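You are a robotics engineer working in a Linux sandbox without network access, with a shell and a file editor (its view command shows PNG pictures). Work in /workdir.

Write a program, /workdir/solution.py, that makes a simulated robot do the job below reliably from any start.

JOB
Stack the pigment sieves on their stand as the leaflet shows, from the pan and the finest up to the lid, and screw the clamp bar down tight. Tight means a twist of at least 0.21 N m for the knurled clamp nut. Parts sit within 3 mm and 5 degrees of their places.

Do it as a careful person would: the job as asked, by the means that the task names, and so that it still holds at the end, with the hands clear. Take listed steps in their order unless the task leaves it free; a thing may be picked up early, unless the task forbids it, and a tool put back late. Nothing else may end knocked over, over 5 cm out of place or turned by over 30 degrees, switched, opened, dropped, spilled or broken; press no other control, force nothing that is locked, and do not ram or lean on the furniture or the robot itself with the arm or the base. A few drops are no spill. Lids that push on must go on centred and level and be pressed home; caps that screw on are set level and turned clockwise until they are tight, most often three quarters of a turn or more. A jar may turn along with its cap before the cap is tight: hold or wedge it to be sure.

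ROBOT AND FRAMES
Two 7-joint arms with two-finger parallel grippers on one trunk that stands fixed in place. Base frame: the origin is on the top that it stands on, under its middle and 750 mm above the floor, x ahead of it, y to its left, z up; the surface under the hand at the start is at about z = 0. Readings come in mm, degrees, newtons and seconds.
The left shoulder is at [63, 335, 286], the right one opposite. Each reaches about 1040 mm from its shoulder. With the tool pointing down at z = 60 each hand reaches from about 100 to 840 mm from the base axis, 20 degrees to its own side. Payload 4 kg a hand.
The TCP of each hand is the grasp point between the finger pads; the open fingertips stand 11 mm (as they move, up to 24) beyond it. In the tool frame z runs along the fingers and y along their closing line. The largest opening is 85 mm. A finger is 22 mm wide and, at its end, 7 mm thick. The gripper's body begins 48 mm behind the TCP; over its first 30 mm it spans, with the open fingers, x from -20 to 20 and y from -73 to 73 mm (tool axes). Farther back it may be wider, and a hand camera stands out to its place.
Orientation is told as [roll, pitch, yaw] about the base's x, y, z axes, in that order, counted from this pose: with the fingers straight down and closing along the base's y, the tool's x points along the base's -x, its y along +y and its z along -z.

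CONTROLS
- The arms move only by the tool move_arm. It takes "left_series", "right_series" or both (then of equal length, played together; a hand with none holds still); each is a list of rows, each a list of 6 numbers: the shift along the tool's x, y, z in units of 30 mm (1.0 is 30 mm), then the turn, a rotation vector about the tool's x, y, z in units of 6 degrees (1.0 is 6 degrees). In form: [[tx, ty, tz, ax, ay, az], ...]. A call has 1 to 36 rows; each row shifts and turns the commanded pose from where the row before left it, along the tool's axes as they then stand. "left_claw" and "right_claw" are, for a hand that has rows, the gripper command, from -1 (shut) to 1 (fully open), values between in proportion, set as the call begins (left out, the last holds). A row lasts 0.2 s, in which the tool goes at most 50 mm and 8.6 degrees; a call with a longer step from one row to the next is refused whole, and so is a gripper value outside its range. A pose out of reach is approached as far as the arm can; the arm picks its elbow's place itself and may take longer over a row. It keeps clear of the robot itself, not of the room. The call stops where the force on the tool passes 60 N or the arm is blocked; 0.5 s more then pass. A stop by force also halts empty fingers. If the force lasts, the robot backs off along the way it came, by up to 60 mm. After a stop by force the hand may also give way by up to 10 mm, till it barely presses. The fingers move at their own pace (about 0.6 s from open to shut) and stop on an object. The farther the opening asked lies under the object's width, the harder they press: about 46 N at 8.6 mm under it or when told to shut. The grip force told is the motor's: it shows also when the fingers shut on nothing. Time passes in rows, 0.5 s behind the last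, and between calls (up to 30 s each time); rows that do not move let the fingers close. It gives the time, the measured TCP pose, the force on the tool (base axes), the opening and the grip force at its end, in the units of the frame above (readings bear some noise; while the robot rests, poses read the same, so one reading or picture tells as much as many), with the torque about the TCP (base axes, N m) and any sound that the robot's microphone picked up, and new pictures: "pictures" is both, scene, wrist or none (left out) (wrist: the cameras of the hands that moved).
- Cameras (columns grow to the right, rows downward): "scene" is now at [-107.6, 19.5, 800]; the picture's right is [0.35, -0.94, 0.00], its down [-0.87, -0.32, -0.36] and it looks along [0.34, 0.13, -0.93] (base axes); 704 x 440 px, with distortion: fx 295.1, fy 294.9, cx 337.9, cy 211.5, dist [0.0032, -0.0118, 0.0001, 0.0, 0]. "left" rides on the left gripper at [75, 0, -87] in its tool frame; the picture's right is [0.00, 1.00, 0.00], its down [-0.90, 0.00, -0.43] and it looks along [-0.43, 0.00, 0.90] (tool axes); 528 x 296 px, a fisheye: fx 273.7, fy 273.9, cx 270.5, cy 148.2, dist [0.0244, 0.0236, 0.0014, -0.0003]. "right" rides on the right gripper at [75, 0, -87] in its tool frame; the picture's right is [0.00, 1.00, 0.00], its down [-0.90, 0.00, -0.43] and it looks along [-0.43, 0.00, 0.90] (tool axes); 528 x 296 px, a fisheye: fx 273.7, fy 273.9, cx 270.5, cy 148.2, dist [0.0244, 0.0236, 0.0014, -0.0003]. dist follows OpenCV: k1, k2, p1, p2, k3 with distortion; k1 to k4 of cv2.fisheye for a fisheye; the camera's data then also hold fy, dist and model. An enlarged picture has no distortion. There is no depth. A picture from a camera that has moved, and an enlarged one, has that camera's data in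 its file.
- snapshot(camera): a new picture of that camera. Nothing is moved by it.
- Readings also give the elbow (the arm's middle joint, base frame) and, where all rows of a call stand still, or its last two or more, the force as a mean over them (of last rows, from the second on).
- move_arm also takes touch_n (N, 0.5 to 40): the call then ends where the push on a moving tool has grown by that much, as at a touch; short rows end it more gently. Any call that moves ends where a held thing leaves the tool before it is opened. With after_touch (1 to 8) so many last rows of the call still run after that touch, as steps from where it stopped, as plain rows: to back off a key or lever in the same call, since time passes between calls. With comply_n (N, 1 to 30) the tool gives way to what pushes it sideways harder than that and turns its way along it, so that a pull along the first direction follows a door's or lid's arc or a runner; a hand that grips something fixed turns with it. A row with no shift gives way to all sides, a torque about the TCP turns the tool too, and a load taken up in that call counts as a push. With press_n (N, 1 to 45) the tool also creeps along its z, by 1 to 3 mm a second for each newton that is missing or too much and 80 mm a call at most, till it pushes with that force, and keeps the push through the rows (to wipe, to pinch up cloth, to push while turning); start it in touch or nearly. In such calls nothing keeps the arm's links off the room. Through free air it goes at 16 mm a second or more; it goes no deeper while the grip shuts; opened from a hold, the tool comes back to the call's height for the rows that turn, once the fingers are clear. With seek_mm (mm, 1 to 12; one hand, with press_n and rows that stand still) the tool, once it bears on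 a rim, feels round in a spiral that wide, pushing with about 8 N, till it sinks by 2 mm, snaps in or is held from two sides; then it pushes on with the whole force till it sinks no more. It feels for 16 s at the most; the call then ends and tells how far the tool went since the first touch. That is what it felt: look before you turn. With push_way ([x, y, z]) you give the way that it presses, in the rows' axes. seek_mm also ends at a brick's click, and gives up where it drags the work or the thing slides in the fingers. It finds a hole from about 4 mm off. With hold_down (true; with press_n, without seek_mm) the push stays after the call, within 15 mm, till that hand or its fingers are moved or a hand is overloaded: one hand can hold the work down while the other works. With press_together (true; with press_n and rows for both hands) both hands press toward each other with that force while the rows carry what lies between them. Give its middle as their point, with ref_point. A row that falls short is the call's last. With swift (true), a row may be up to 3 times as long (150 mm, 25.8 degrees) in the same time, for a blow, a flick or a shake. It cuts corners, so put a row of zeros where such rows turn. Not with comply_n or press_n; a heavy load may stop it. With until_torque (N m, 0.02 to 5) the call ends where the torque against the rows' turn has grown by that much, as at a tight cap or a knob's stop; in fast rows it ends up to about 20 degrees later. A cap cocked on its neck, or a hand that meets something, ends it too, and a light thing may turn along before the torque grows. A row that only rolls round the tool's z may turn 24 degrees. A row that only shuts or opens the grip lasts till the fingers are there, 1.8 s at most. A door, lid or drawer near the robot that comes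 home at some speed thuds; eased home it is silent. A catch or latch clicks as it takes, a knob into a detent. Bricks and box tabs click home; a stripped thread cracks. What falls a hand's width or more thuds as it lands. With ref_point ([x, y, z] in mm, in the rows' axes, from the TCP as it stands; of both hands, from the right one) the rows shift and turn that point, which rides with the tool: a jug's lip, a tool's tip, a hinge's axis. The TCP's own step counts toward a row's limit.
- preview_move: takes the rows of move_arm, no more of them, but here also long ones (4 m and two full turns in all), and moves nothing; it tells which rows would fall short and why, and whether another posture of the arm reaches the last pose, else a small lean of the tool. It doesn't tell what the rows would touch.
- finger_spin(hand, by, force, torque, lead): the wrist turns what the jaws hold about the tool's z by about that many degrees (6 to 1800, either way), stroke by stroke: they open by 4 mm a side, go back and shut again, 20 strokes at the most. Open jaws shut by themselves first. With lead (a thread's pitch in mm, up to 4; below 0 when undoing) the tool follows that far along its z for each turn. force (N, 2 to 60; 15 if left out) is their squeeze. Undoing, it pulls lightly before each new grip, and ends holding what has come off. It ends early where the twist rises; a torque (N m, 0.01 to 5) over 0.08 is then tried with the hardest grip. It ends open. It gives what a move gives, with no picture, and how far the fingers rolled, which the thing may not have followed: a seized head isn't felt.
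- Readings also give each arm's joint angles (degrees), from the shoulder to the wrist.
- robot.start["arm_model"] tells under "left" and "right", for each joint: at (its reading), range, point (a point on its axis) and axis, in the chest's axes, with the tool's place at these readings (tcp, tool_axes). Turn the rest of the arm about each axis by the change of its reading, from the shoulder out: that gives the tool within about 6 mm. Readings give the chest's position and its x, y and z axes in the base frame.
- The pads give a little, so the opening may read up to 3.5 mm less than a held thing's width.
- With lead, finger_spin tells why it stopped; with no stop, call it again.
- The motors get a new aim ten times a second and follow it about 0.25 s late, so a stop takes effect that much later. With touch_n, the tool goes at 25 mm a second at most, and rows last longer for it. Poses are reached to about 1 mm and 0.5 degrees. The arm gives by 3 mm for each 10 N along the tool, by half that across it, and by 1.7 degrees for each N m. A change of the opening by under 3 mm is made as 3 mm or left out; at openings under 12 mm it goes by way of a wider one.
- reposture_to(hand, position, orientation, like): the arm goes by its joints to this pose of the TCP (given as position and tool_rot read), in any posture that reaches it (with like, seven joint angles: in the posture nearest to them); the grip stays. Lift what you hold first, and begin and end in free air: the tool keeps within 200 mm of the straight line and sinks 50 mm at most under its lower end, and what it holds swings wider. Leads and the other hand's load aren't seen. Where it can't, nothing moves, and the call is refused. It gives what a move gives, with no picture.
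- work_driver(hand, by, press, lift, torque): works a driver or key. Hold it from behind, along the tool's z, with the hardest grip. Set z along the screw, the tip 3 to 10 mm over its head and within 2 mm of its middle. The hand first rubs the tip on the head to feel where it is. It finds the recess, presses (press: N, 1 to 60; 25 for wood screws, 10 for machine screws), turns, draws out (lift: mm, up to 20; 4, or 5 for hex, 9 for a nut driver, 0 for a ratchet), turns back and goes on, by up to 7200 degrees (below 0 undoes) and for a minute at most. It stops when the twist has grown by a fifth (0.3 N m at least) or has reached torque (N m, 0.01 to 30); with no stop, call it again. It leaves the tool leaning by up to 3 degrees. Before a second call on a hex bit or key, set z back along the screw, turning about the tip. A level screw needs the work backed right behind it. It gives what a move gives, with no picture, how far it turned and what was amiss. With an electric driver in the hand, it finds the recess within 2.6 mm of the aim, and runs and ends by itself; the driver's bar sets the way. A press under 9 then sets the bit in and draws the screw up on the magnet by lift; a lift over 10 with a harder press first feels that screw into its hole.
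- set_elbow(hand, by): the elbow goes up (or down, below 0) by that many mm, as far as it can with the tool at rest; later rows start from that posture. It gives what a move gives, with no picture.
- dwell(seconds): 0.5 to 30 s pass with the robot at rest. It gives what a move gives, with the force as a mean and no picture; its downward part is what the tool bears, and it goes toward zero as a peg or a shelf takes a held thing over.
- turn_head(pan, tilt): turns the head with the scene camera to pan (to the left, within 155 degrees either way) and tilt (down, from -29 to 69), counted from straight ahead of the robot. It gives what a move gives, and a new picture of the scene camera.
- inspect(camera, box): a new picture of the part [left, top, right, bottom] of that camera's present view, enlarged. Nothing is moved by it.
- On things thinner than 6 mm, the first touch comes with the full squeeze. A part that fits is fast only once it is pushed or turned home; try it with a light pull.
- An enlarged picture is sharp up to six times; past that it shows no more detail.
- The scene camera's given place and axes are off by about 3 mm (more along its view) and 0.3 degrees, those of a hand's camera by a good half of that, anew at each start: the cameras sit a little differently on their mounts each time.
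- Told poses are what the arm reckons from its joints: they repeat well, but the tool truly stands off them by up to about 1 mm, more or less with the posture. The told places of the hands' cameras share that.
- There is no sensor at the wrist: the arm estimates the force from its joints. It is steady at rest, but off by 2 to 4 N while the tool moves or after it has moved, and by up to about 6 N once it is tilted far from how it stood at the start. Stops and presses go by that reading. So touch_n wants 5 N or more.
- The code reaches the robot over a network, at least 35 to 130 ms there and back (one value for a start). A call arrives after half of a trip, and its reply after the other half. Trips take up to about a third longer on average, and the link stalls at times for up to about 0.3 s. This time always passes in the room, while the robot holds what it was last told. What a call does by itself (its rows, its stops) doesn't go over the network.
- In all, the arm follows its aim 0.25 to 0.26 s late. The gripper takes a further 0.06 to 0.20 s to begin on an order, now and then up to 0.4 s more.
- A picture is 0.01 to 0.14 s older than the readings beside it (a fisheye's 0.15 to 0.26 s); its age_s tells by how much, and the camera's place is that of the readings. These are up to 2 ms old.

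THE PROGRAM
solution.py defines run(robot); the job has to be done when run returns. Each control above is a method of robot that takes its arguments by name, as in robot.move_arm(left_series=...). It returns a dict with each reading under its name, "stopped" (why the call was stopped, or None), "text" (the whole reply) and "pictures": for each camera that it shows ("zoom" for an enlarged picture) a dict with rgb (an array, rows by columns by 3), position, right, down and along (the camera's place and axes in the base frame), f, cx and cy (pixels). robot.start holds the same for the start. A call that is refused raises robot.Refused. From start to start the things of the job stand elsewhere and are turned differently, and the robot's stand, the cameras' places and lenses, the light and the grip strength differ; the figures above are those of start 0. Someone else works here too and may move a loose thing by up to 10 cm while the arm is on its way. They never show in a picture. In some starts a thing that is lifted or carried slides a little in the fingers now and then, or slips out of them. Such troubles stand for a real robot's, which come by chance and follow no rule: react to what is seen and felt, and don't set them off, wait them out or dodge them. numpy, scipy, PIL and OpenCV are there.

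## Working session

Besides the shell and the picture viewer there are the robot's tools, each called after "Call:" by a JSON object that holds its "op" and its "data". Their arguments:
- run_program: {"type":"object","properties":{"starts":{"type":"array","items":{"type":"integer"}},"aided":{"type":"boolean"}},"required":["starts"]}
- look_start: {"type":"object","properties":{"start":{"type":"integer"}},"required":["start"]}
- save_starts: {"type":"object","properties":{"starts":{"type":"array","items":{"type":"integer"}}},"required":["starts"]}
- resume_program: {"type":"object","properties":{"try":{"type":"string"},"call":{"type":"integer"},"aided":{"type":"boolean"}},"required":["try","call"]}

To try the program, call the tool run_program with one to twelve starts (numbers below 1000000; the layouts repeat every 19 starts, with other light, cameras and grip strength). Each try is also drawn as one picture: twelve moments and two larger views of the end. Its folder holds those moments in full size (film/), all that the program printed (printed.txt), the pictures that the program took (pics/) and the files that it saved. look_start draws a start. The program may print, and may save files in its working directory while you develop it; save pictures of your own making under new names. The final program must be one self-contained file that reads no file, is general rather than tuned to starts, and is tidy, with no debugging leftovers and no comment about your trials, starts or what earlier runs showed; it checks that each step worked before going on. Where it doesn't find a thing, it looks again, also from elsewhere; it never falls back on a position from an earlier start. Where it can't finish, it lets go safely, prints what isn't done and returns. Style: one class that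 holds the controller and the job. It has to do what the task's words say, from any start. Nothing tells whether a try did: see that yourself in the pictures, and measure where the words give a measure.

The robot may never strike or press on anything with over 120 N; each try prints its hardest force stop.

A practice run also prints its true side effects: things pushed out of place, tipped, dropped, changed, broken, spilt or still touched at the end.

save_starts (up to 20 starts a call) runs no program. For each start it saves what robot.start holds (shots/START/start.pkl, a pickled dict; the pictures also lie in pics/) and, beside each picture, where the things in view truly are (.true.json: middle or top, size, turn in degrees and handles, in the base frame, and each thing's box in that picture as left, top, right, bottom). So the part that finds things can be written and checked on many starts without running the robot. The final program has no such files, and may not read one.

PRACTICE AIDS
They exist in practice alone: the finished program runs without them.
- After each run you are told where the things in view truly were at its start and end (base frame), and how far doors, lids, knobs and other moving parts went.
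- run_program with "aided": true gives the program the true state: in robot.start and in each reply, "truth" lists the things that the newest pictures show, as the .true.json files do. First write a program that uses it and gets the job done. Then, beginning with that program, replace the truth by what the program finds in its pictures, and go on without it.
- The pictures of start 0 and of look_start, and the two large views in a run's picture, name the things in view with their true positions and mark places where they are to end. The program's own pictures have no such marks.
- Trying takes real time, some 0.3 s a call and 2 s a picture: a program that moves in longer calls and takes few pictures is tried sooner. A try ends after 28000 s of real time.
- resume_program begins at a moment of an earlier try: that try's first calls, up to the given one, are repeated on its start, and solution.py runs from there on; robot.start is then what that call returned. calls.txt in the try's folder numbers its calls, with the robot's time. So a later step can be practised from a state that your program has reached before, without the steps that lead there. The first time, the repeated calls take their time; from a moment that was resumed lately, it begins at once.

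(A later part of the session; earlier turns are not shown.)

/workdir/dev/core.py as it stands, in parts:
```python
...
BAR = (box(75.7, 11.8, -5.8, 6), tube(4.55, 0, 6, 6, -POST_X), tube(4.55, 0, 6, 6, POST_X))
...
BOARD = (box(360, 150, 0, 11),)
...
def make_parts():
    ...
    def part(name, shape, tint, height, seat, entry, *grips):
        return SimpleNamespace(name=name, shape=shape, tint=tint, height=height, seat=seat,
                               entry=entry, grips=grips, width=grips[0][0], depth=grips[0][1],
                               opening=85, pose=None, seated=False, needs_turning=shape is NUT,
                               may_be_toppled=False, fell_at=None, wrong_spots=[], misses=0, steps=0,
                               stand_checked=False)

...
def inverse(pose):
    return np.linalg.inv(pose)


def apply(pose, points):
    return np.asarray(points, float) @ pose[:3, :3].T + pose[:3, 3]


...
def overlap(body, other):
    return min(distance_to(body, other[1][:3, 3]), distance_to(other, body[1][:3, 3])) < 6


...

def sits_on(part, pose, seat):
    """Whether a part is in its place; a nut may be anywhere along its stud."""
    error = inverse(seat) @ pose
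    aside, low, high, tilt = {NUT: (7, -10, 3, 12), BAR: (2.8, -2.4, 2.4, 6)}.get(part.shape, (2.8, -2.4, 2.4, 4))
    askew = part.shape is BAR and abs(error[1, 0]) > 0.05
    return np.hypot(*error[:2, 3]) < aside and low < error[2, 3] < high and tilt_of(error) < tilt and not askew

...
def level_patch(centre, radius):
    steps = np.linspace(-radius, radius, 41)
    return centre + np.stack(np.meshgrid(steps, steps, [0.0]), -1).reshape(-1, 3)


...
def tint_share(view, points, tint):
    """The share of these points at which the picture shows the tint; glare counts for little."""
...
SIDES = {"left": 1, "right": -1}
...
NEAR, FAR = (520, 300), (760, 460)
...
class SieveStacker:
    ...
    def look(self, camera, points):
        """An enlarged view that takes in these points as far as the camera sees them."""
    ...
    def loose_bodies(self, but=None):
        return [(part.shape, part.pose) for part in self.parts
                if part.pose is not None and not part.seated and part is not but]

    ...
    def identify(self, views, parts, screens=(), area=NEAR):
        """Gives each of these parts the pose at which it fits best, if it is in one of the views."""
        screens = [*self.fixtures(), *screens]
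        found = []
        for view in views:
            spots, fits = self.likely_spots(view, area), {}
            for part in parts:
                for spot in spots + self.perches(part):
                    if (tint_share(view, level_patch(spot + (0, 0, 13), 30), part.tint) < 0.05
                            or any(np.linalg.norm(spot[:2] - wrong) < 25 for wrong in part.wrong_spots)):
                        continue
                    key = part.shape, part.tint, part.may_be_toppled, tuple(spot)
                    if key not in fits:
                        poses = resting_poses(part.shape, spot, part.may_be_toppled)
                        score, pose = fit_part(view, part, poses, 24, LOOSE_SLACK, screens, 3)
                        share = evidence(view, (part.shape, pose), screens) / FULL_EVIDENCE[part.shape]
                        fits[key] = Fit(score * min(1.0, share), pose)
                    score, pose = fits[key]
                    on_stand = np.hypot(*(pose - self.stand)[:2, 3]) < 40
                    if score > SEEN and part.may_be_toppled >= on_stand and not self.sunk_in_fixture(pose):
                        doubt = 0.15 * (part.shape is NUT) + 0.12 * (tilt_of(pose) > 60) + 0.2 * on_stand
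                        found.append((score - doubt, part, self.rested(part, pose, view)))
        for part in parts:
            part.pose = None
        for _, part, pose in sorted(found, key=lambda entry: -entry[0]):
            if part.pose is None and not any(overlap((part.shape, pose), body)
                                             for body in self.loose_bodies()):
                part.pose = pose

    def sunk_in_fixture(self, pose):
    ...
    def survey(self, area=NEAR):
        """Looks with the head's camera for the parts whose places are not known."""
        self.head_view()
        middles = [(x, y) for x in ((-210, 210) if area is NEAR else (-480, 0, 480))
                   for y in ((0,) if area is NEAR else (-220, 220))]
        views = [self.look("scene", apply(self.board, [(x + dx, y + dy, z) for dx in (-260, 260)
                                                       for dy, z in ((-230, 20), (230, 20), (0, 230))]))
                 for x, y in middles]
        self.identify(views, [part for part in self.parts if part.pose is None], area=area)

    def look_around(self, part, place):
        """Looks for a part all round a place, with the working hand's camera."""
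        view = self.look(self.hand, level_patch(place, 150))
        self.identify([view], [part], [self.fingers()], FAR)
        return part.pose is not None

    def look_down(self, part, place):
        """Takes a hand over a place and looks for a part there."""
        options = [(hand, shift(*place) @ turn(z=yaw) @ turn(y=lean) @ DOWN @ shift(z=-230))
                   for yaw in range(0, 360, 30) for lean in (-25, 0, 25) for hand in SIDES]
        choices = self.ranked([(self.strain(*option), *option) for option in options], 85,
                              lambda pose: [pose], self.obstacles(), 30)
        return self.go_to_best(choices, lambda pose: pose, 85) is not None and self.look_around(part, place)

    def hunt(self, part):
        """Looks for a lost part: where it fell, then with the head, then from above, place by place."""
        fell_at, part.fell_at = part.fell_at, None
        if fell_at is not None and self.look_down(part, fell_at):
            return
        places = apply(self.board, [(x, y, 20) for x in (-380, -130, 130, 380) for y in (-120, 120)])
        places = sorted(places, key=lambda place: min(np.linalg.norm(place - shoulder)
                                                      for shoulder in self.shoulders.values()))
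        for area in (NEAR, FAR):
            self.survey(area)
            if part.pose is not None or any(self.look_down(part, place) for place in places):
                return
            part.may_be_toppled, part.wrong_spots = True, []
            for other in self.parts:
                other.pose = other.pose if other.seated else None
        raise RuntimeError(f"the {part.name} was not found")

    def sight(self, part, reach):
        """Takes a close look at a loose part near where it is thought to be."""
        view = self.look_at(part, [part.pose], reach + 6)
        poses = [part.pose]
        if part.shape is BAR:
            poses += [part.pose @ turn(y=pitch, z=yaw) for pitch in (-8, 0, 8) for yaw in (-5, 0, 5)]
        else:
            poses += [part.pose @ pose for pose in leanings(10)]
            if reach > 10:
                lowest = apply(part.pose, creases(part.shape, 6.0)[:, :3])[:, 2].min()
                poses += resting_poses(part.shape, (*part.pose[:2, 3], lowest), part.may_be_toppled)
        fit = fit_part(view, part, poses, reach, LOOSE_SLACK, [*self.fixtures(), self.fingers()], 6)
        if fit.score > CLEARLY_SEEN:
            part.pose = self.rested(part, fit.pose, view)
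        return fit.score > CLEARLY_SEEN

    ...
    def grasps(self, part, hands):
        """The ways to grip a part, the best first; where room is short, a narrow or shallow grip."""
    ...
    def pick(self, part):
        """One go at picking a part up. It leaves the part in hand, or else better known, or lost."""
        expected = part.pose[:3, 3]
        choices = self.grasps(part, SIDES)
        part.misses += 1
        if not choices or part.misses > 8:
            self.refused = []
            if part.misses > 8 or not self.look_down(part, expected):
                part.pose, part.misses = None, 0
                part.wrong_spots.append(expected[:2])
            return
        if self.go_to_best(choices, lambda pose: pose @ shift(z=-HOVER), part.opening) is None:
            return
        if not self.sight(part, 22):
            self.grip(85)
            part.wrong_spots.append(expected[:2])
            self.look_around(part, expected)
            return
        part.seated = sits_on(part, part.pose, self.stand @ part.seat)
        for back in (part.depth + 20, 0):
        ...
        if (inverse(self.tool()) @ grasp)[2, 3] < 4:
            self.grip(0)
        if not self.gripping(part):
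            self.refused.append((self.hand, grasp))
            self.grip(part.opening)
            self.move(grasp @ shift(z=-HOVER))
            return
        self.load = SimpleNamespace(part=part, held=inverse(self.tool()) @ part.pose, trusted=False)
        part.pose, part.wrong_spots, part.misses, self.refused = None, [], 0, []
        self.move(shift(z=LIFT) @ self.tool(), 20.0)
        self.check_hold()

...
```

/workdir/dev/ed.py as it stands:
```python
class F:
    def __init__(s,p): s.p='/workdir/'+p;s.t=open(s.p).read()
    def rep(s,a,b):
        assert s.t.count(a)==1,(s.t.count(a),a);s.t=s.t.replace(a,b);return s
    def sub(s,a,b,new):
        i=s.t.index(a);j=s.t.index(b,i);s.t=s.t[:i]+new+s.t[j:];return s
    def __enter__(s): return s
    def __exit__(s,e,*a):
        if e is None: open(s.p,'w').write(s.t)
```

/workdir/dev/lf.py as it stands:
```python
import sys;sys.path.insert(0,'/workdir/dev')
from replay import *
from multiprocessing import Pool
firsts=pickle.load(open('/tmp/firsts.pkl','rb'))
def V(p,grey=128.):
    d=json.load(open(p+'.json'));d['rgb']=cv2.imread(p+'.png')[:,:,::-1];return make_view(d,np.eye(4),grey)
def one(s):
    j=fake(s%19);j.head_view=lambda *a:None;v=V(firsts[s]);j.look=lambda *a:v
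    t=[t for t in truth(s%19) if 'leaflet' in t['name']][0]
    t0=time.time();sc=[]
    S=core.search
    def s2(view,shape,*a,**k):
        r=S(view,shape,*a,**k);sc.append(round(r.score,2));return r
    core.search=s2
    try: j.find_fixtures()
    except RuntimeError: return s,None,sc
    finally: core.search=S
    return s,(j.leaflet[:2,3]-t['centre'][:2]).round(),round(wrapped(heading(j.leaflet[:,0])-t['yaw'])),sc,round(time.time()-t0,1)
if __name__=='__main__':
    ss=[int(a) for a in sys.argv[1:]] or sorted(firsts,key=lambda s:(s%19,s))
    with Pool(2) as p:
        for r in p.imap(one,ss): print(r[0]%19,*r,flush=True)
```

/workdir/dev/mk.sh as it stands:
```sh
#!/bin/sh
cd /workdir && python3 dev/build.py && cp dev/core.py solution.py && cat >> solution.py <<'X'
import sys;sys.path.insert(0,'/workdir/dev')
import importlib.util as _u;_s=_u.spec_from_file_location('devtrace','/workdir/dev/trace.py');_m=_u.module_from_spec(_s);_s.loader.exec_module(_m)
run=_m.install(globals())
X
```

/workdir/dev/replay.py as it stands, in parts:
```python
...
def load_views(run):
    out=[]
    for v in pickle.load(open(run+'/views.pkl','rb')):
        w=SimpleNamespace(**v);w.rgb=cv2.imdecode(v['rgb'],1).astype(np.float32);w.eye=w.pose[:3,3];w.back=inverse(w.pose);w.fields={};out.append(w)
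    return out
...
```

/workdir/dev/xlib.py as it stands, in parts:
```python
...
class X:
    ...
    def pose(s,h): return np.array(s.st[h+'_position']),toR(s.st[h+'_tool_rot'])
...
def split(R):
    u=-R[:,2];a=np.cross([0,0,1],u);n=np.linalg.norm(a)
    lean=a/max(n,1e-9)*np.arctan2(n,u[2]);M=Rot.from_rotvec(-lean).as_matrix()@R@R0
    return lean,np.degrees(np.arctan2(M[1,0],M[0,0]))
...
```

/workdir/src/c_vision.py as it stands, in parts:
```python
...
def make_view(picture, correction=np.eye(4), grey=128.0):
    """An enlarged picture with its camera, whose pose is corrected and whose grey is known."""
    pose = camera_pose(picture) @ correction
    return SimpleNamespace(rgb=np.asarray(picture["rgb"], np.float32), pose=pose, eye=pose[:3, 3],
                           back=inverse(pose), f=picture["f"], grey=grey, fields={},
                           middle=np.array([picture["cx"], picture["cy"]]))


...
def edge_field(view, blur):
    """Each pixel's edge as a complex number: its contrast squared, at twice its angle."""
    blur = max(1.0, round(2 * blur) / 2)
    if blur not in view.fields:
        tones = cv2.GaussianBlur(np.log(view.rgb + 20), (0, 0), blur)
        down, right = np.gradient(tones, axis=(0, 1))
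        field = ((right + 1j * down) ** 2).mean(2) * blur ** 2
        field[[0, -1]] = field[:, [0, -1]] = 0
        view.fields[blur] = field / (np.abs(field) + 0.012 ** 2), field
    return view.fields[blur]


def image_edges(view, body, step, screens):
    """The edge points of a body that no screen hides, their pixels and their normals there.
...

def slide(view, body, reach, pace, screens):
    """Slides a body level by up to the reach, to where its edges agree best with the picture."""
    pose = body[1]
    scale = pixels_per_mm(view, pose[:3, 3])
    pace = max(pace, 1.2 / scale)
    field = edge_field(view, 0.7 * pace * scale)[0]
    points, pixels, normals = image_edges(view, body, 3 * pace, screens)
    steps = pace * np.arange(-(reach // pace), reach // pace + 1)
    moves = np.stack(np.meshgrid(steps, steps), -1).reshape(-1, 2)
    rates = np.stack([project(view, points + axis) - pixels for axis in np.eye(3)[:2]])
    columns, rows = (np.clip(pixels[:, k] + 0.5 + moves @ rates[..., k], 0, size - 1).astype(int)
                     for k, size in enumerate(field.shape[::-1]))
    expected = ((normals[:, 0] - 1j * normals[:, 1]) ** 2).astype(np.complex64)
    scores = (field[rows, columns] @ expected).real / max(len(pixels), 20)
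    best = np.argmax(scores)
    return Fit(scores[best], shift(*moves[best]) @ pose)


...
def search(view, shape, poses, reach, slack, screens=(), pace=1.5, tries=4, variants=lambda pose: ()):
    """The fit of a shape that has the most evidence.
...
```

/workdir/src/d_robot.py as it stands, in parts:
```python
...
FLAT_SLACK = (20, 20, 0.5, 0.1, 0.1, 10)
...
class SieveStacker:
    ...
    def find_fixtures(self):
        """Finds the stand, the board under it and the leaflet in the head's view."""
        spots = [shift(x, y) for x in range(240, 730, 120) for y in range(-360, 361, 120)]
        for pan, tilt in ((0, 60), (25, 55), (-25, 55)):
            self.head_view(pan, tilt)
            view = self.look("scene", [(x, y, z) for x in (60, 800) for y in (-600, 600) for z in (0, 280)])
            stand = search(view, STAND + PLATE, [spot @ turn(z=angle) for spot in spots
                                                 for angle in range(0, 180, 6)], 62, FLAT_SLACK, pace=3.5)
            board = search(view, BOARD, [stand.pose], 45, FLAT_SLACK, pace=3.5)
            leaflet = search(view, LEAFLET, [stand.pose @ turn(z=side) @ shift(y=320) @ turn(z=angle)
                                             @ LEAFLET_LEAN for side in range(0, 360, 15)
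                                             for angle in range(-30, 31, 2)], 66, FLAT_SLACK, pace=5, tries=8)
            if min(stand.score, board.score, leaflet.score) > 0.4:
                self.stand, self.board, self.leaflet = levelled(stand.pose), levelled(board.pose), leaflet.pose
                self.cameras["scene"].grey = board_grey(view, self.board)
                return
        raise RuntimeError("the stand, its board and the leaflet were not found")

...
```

```bash
cd /workdir/dev && export OMP_NUM_THREADS=1 OPENBLAS_NUM_THREADS=1 && python3 - <<'E'
from ed import F
with F('src/c_vision.py') as f:
    f.rep('''back=inverse(pose), f=picture["f"], grey=grey, fields={},''','''back=inverse(pose), f=picture["f"], grey=grey, fields={}, heeded=1.0,''')
    f.rep('''        field = ((right + 1j * down) ** 2).mean(2) * blur ** 2
''','''        field = ((right + 1j * down) ** 2).mean(2) * blur ** 2 * view.heeded
''')
    f.rep('''def slide(view, body, reach, pace, screens):''','''def disregard(view, body):
    """Blanks a body's edges in a view, so that they cannot pass for those of another thing."""
    view.heeded, view.fields = np.ones(view.rgb.shape[:2], np.float32), {}
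    for pixel in image_edges(view, body, 2.0, ())[1]:
        cv2.circle(view.heeded, (round(pixel[0]), round(pixel[1])), 4, 0.0, cv2.FILLED)


def slide(view, body, reach, pace, screens):''')
with F('src/d_robot.py') as f:
    f.rep('''            board = search(view, BOARD, [stand.pose], 45, FLAT_SLACK, pace=3.5)
''','''            board = search(view, BOARD, [stand.pose], 45, FLAT_SLACK, pace=3.5)
            disregard(view, (BOARD, board.pose))
''')
with F('dev/replay.py') as f:
    f.rep('w.fields={};','w.fields={};w.heeded=1.0;')
E
sed -i 's/sc.append(round(r.score,2))/sc.append(round(float(r.score),2))/' lf.py; python3 lf.py
```

```text
0 19 [6. 2.] 1 [0.59, 0.67, 0.82] 4.2
0 38 [2. 6.] 1 [0.66, 0.7, 0.82] 3.8
0 209 [ 2. -3.] 1 [0.65, 0.66, 0.79] 4.1
0 247 [ 9. 11.] 1 [0.68, 0.66, 0.81] 4.2
1 20 [ 3. 11.] 1 [0.66, 0.62, 0.82] 3.9
1 39 [2. 9.] 1 [0.68, 0.6, 0.82] 3.7
1 210 [1. 7.] 0 [0.62, 0.61, 0.76] 4.0
1 248 [ 7. -1.] 1 [0.68, 0.64, 0.81] 4.3
2 40 [6. 5.] 0 [0.67, 0.74, 0.68] 4.1
2 135 [ 6. -1.] 0 [0.66, 0.74, 0.67] 4.8
2 211 [7. 7.] 0 [0.62, 0.67, 0.69] 4.4
2 230 [7. 3.] 0 [0.61, 0.68, 0.62] 4.5
2 249 [4. 5.] 0 [0.62, 0.68, 0.62] 4.4
3 41 [4. 9.] 2 [0.68, 0.64, 0.81] 4.7
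3 136 [2. 8.] 1 [0.59, 0.6, 0.8] 3.9
3 212 [2. 5.] 1 [0.65, 0.61, 0.81] 4.0
3 250 [-2.  3.] 1 [0.61, 0.62, 0.8] 4.1
4 23 [8. 1.] -1 [0.68, 0.62, 0.77] 4.2
4 42 [3. 2.] -1 [0.64, 0.63, 0.79] 4.3
4 137 [10. -1.] -1 [0.7, 0.66, 0.76] 4.6
4 232 [-6. -5.] -1 [0.66, 0.64, 0.77] 4.3
4 251 [-2. -5.] -1 [0.62, 0.61, 0.75] 4.2
5 43 [-1. -2.] 1 [0.67, 0.68, 0.7] 3.9
5 138 [ 5. -0.] 0 [0.64, 0.67, 0.71] 4.1
5 214 [1. 9.] 0 [0.63, 0.67, 0.7] 4.2
5 252 [5. 1.] 1 [0.68, 0.72, 0.61] 4.8
6 44 [10.  5.] 0 [0.68, 0.74, 0.66] 4.3
6 120 [ 3. -0.] 0 [0.67, 0.76, 0.64] 5.1
6 234 [ 4. -1.] 0 [0.65, 0.74, 0.69] 4.6
6 253 [-0.  5.] 0 [0.69, 0.73, 0.71] 4.5
7 26 [-0. -0.] 1 [0.57, 0.63, 0.8] 4.3
7 45 [ 0. -1.] 1 [0.63, 0.66, 0.79] 4.6
7 235 [4. 5.] 2 [0.63, 0.66, 0.83] 4.6
7 254 [-7.  5.] 1 [0.7, 0.71, 0.79] 4.8
8 46 [-1.  3.] 1 [0.68, 0.66, 0.72] 4.6
8 122 [-0.  6.] 1 [0.67, 0.64, 0.81] 4.9
8 236 [9. 3.] 0 [0.65, 0.61, 0.81] 4.4
8 255 [-3.  8.] 1 [0.67, 0.6, 0.79] 5.1
9 47 [ 8. -2.] 0 [0.65, 0.75, 0.7] 4.9
9 237 [ 6. -3.] 0 [0.71, 0.78, 0.7] 5.1
9 256 [-1.  4.] 0 [0.69, 0.8, 0.69] 4.6
10 48 [6. 5.] 0 [0.68, 0.73, 0.68] 4.3
10 200 [4. 4.] 0 [0.61, 0.71, 0.69] 4.5
10 219 [ 2. -2.] -1 [0.69, 0.79, 0.64] 4.9
10 238 [-1. -3.] 0 [0.67, 0.7, 0.67] 5.2
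10 257 [2. 0.] -1 [0.66, 0.67, 0.69] 4.1
11 49 [ 1. -1.] 0 [0.69, 0.78, 0.64] 4.8
11 144 [1. 0.] 0 [0.69, 0.75, 0.67] 4.3
11 201 [ 4. -2.] 0 [0.7, 0.74, 0.67] 4.3
11 239 [-3.  2.] 0 [0.67, 0.75, 0.7] 4.5
11 258 [-0.  5.] 0 [0.68, 0.73, 0.71] 4.3
12 31 [8. 2.] 0 [0.69, 0.77, 0.71] 4.6
12 145 [-2.  4.] 0 [0.69, 0.77, 0.67] 4.2
12 202 [-5.  3.] -1 [0.68, 0.78, 0.68] 4.8
12 240 [-0. -2.] 0 [0.67, 0.76, 0.67] 4.5
13 51 [6. 5.] 1 [0.64, 0.59, 0.81] 4.4
13 127 [4. 3.] 1 [0.65, 0.61, 0.76] 4.4
13 203 [5. 8.] 1 [0.72, 0.62, 0.78] 4.8
13 241 [-1.  9.] 1 [0.65, 0.59, 0.79] 4.7
14 52 [ 6. 10.] 2 [0.64, 0.59, 0.81] 4.5
14 223 [4. 3.] 1 [0.67, 0.61, 0.81] 4.4
15 53 [0. 2.] 0 [0.66, 0.75, 0.73] 4.6
15 224 [-4.  3.] 0 [0.64, 0.62, 0.72] 4.6
15 243 [ 4. -3.] 0 [0.69, 0.76, 0.69] 5.0
16 54 [-1.  3.] -1 [0.59, 0.66, 0.72] 5.3
16 225 [3. 4.] 0 [0.59, 0.66, 0.78] 4.2
17 55 [0. 4.] 0 [0.65, 0.74, 0.72] 4.5
17 226 [4. 6.] 0 [0.64, 0.78, 0.7] 4.4
18 56 [-3.  7.] 1 [0.7, 0.67, 0.8] 4.6
18 132 [ 1. -1.] 1 [0.64, 0.65, 0.81] 5.2
18 246 [5. 8.] 1 [0.63, 0.7, 0.82] 5.3
```

```bash
cd /workdir/dev && export OMP_NUM_THREADS=1 OPENBLAS_NUM_THREADS=1 && grep -n "wrong_spots\|fell_at" ../src/*.py *.py | grep -v core.py; python3 - <<'E'
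from ed import F
with F('src/a_head.py') as f:
    f.rep('''may_be_toppled=False, fell_at=None, wrong_spots=[], misses=0, steps=0,
                               stand_checked=False)''','''may_be_toppled=False, fell_at=None, looks=(), false_finds=[], misses=0,
                               steps=0, stand_checked=False)''')
with F('src/b_geom.py') as f:
    f.rep('''def sits_on(part, pose, seat):''','''def ruled_out(part, pose):
    """Whether a closer look has already shown that the part does not lie like this."""
    return any(np.hypot(*(pose - false)[:2, 3]) < 20
               and (part.shape is not BAR or abs(pose[:3, 0] @ false[:3, 0]) > 0.99)
               for false in part.false_finds)


def sits_on(part, pose, seat):''')
with F('src/d_robot.py') as f:
    f.rep('''                    if (tint_share(view, level_patch(spot + (0, 0, 13), 30), part.tint) < 0.05
                            or any(np.linalg.norm(spot[:2] - wrong) < 25 for wrong in part.wrong_spots)):
                        continue
''','''                    if tint_share(view, level_patch(spot + (0, 0, 13), 30), part.tint) < 0.05:
                        continue
''')
    f.rep('''            if part.pose is None and not any(overlap((part.shape, pose), body)
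                                             for body in self.loose_bodies()):
                part.pose = pose
''','''            taken = any(overlap((part.shape, pose), body) for body in self.loose_bodies())
            if part.pose is None and not taken and not ruled_out(part, pose):
                part.pose = pose
''')
    f.rep('''        middles = [(x, y) for x in ((-210, 210) if area is NEAR else (-480, 0, 480))
                   for y in ((0,) if area is NEAR else (-220, 220))]
        views = [self.look("scene", apply(self.board, [(x + dx, y + dy, z) for dx in (-260, 260)
''','''        middles = [(x, y) for x in ((-190, 190) if area is NEAR else (-440, 0, 440))
                   for y in ((0,) if area is NEAR else (-220, 220))]
        views = [self.look("scene", apply(self.board, [(x + dx, y + dy, z) for dx in (-285, 285)
''')
    f.sub('''    def hunt(self, part):''','''    def sight(self, part, reach):''','''    def looks_for(self, part):
        """Looks for a part where it fell, then with the head, then from above, pausing after each look."""
        fell_at, part.fell_at = part.fell_at, None
        if fell_at is not None:
            yield self.look_down(part, fell_at)
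        places = apply(self.board, [(x, y, 20) for x in (-130, 130, -380, 380) for y in (-120, 120)])
        for area in (NEAR, FAR):
            yield self.survey(area)
            for place in places:
                yield self.look_down(part, place)
            part.may_be_toppled, part.false_finds = True, []
            for other in self.parts:
                other.pose = other.pose if other.seated else None

    def hunt(self, part):
        """Goes on with the search for a lost part from where it left off, and then begins it anew."""
        for part.looks in (part.looks, self.looks_for(part)):
            if any(part.pose is not None for _ in part.looks):
                return
        raise RuntimeError(f"the {part.name} was not found")

''')
    f.rep('''        expected = part.pose[:3, 3]
        choices = self.grasps(part, SIDES)''','''        expected = part.pose
        choices = self.grasps(part, SIDES)''')
    f.rep('''            if part.misses > 8 or not self.look_down(part, expected):
                part.pose, part.misses = None, 0
                part.wrong_spots.append(expected[:2])
''','''            if part.misses > 8 or not self.look_down(part, expected[:3, 3]):
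                part.pose, part.misses = None, 0
                part.false_finds.append(expected)
''')
    f.rep('''            part.wrong_spots.append(expected[:2])
            self.look_around(part, expected)
''','''            part.false_finds.append(expected)
            self.look_around(part, expected[:3, 3])
''')
    f.rep('''        part.pose, part.wrong_spots, part.misses, self.refused = None, [], 0, []
''','''        part.pose, part.looks, part.false_finds, part.misses, self.refused = None, (), [], 0, []
''')
E
grep -n "wrong_spots" ../src/*.py; cat wrong.py drop.py nospin.py; cat ev.py | head -60
```

```text
../src/a_head.py:69:                               may_be_toppled=False, fell_at=None, wrong_spots=[], misses=0, steps=0,
../src/d_robot.py:366:                            or any(np.linalg.norm(spot[:2] - wrong) < 25 for wrong in part.wrong_spots)):
../src/d_robot.py:417:        fell_at, part.fell_at = part.fell_at, None
../src/d_robot.py:418:        if fell_at is not None and self.look_down(part, fell_at):
../src/d_robot.py:427:            part.may_be_toppled, part.wrong_spots = True, []
../src/d_robot.py:504:                part.wrong_spots.append(expected[:2])
../src/d_robot.py:510:            part.wrong_spots.append(expected[:2])
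../src/d_robot.py:533:        part.pose, part.wrong_spots, part.misses, self.refused = None, [], 0, []
../src/d_robot.py:541:            self.load, part.may_be_toppled, part.fell_at = None, True, np.array([*tool[:2, 3], 20])
clean_v1.py:69:                               may_be_toppled=False, fell_at=None, wrong_spots=[], misses=0, steps=0,
clean_v1.py:987:                            or any(np.linalg.norm(spot[:2] - wrong) < 25 for wrong in part.wrong_spots)):
clean_v1.py:1038:        fell_at, part.fell_at = part.fell_at, None
clean_v1.py:1039:        if fell_at is not None and self.look_down(part, fell_at):
clean_v1.py:1048:            part.may_be_toppled, part.wrong_spots = True, []
clean_v1.py:1125:                part.wrong_spots.append(expected[:2])
clean_v1.py:1131:            part.wrong_spots.append(expected[:2])
clean_v1.py:1154:        part.pose, part.wrong_spots, part.misses, self.refused = None, [], 0, []
clean_v1.py:1162:            self.load, part.may_be_toppled, part.fell_at = None, True, np.array([*tool[:2, 3], 20])
# dev hook: puts the believed stand off by a few mm now and then (as if it had moved); nuts are not run down
import random
rng=random.Random(int(abs(robot.start['left_position'][0])*10+abs(robot.start['right_position'][1])*1000))
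exec(open('/workdir/dev/drop.py').read())
_ins=j.insert;marks={j.parts[k].name for k in cfg.get('marks',[])}
def ins(part):
    if part.name in marks:
        marks.discard(part.name);a=rng.uniform(0,360);r=rng.choice([5,9]) if part.shape[0].a>20 and part.shape is not BAR else rng.choice([3,6,15])
        j.stand=shift(*(turn(z=a)[:2,0]*r))@j.stand@turn(z=rng.uniform(-3,3));log('DEV off%d'%r)
    _ins(part)
j.insert=ins
# dev hook: lets parts fall at random moments of the carry; nuts are not run down
import random
rng=random.Random(cfg.get('seed',0)+int(abs(robot.start['left_position'][0])*10+abs(robot.start['right_position'][1])*1000))
for p in j.parts:
    p.needs_turning=False
    p.drop_at=rng.randint(2,26) if rng.random()<cfg.get('p',0.7) else None
_send=j.send
def send(rows,gap=None,**o):
    p=j.load and j.load.part
    if p and p.drop_at is not None and not o and gap is None:
        if p.drop_at>=len(rows): p.drop_at-=len(rows)
        else:
            k=p.drop_at;p.drop_at=None
            if k: _send(rows[:k])
            log('DEV drop z%.0f'%(j.tool()@j.load.held)[2,3]);log('drop at',(j.tool()@j.load.held)[:3,3])
            _send((rows[k:]+[[0.]*6]*2)[:2],p.width+14);_send([[0.]*6]*2);_send([[0.]*6],0)
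            return False
    return _send(rows,gap,**o)
j.send=send
# dev hook: skip running the nuts down
for p in j.parts: p.needs_turning=False
from replay import *
# (run, n, part index, true position, class) class: U upright, O overturned, L lying (with the axis pointing away from the camera = boss seen)
CASES=[('021_start20',n,k,p,c) for ns,k,p,c in (((11,12,13),0,(476,253,27),'U'),((17,18,19),1,(396,-284,25),'U'),((26,27,28),3,(227,-443,14),'U')) for n in ns]
CASES+=[('021_start23',n,k,p,c) for ns,k,p,c in (((18,19,20),1,(460,289,25),'U'),((24,25,26),2,(265,356,25),'U'),((36,37,38),4,(301,-186,25),'U'),((42,43,44),5,(384,277,25),'U'),((49,50,51),6,(409,-135,22),'U')) for n in ns]
CASES+=[('021_start26',n,k,p,c) for ns,k,p,c in (((16,17),1,(414,-96,25),'U'),((22,23),2,(281,21,25),'U'),((28,29,30),3,(338,478,25),'O'),((38,39,40),5,(437,327,25),'U'),((44,45,46),6,(358,358,22),'O'),((50,51,52),8,(269,436,18),'U'),((56,57,58),8,(346,-36,25),'L')) for n in ns]
CASES+=[('018_start40',n,4,(674,-190,21),'U') for n in (39,40,41,42,43,44)]
CASES+=[('020_start47',n,9,(340,271,14),'L') for n in (65,66)]+[('020_start19',n,9,(148,-247,14),'L') for n in (78,79)]+[('020_start19',n,9,(186,-254,12),'U') for n in (75,76,77)]+[('020_start40',n,9,(596,274,18),'U') for n in (76,77,78,79)]
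CASES+=[('021_start23',n,0,(544,190,27),'-') for n in (11,12,13)]
_V={}
def get(run,n):
    if run not in _V: _V.clear();_V[run]=load_views('../runs/'+run)
    v=[v for v in _V[run] if v.n==n][-1];j=fake(int(run.split('start')[1])%19)
    j.stand,j.board,j.leaflet=v.stand,v.board,v.leaflet;j.hand=v.cam
    for p in j.parts: p.seated=p.name in v.seated
    j.tool=lambda h=None:v.tool;j.gap=lambda:v.gap;j.look=lambda *a:v
    return j,v
```

```bash
cd /workdir/dev && python3 - <<'E'
from ed import F
with F('src/d_robot.py') as f:
    f.rep('''        for part.looks in (part.looks, self.looks_for(part)):
            if any(part.pose is not None for _ in part.looks):
''','''        for looks in (part.looks, self.looks_for(part)):
            part.looks = looks
            if any(part.pose is not None for _ in looks):
''')
E
cat > survey.py <<'E'
# dev hook: only find the fixtures and survey; compare with the saved truth
import os,re,json,glob
def work():
    j.find_fixtures();j.survey()
    best=None
    for l in range(19):
        d={}
        for f in glob.glob(f'/workdir/shots/{l}/pics/*.true.json'):
            for t in json.load(open(f))['things']: d[(t['name'],tuple(t['centre']))]=t
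        out=[]
        for p in j.parts:
            key={'pan':'pan','lid':'lid','clamp':'bar','first':'nut','second':'nut'}.get(p.name.split()[0],p.name.split()[0]+' test')
            ts=[np.array(t['centre']) for t in d.values() if key in t['name']]
            out.append(None if p.pose is None else 999 if not ts else int(min(np.linalg.norm(t-p.pose[:3,3]) for t in ts)))
        n=sum(o is not None and o<20 for o in out)
        if best is None or n>best[0]: best=n,l,out
    print('SURVEY',best)
    for p in j.parts: p.seated=True;p.needs_turning=False
j.work=work
E
echo '{"hook":"survey.py"}' > cfg.json; sh mk.sh
```

```text
(no output)
```

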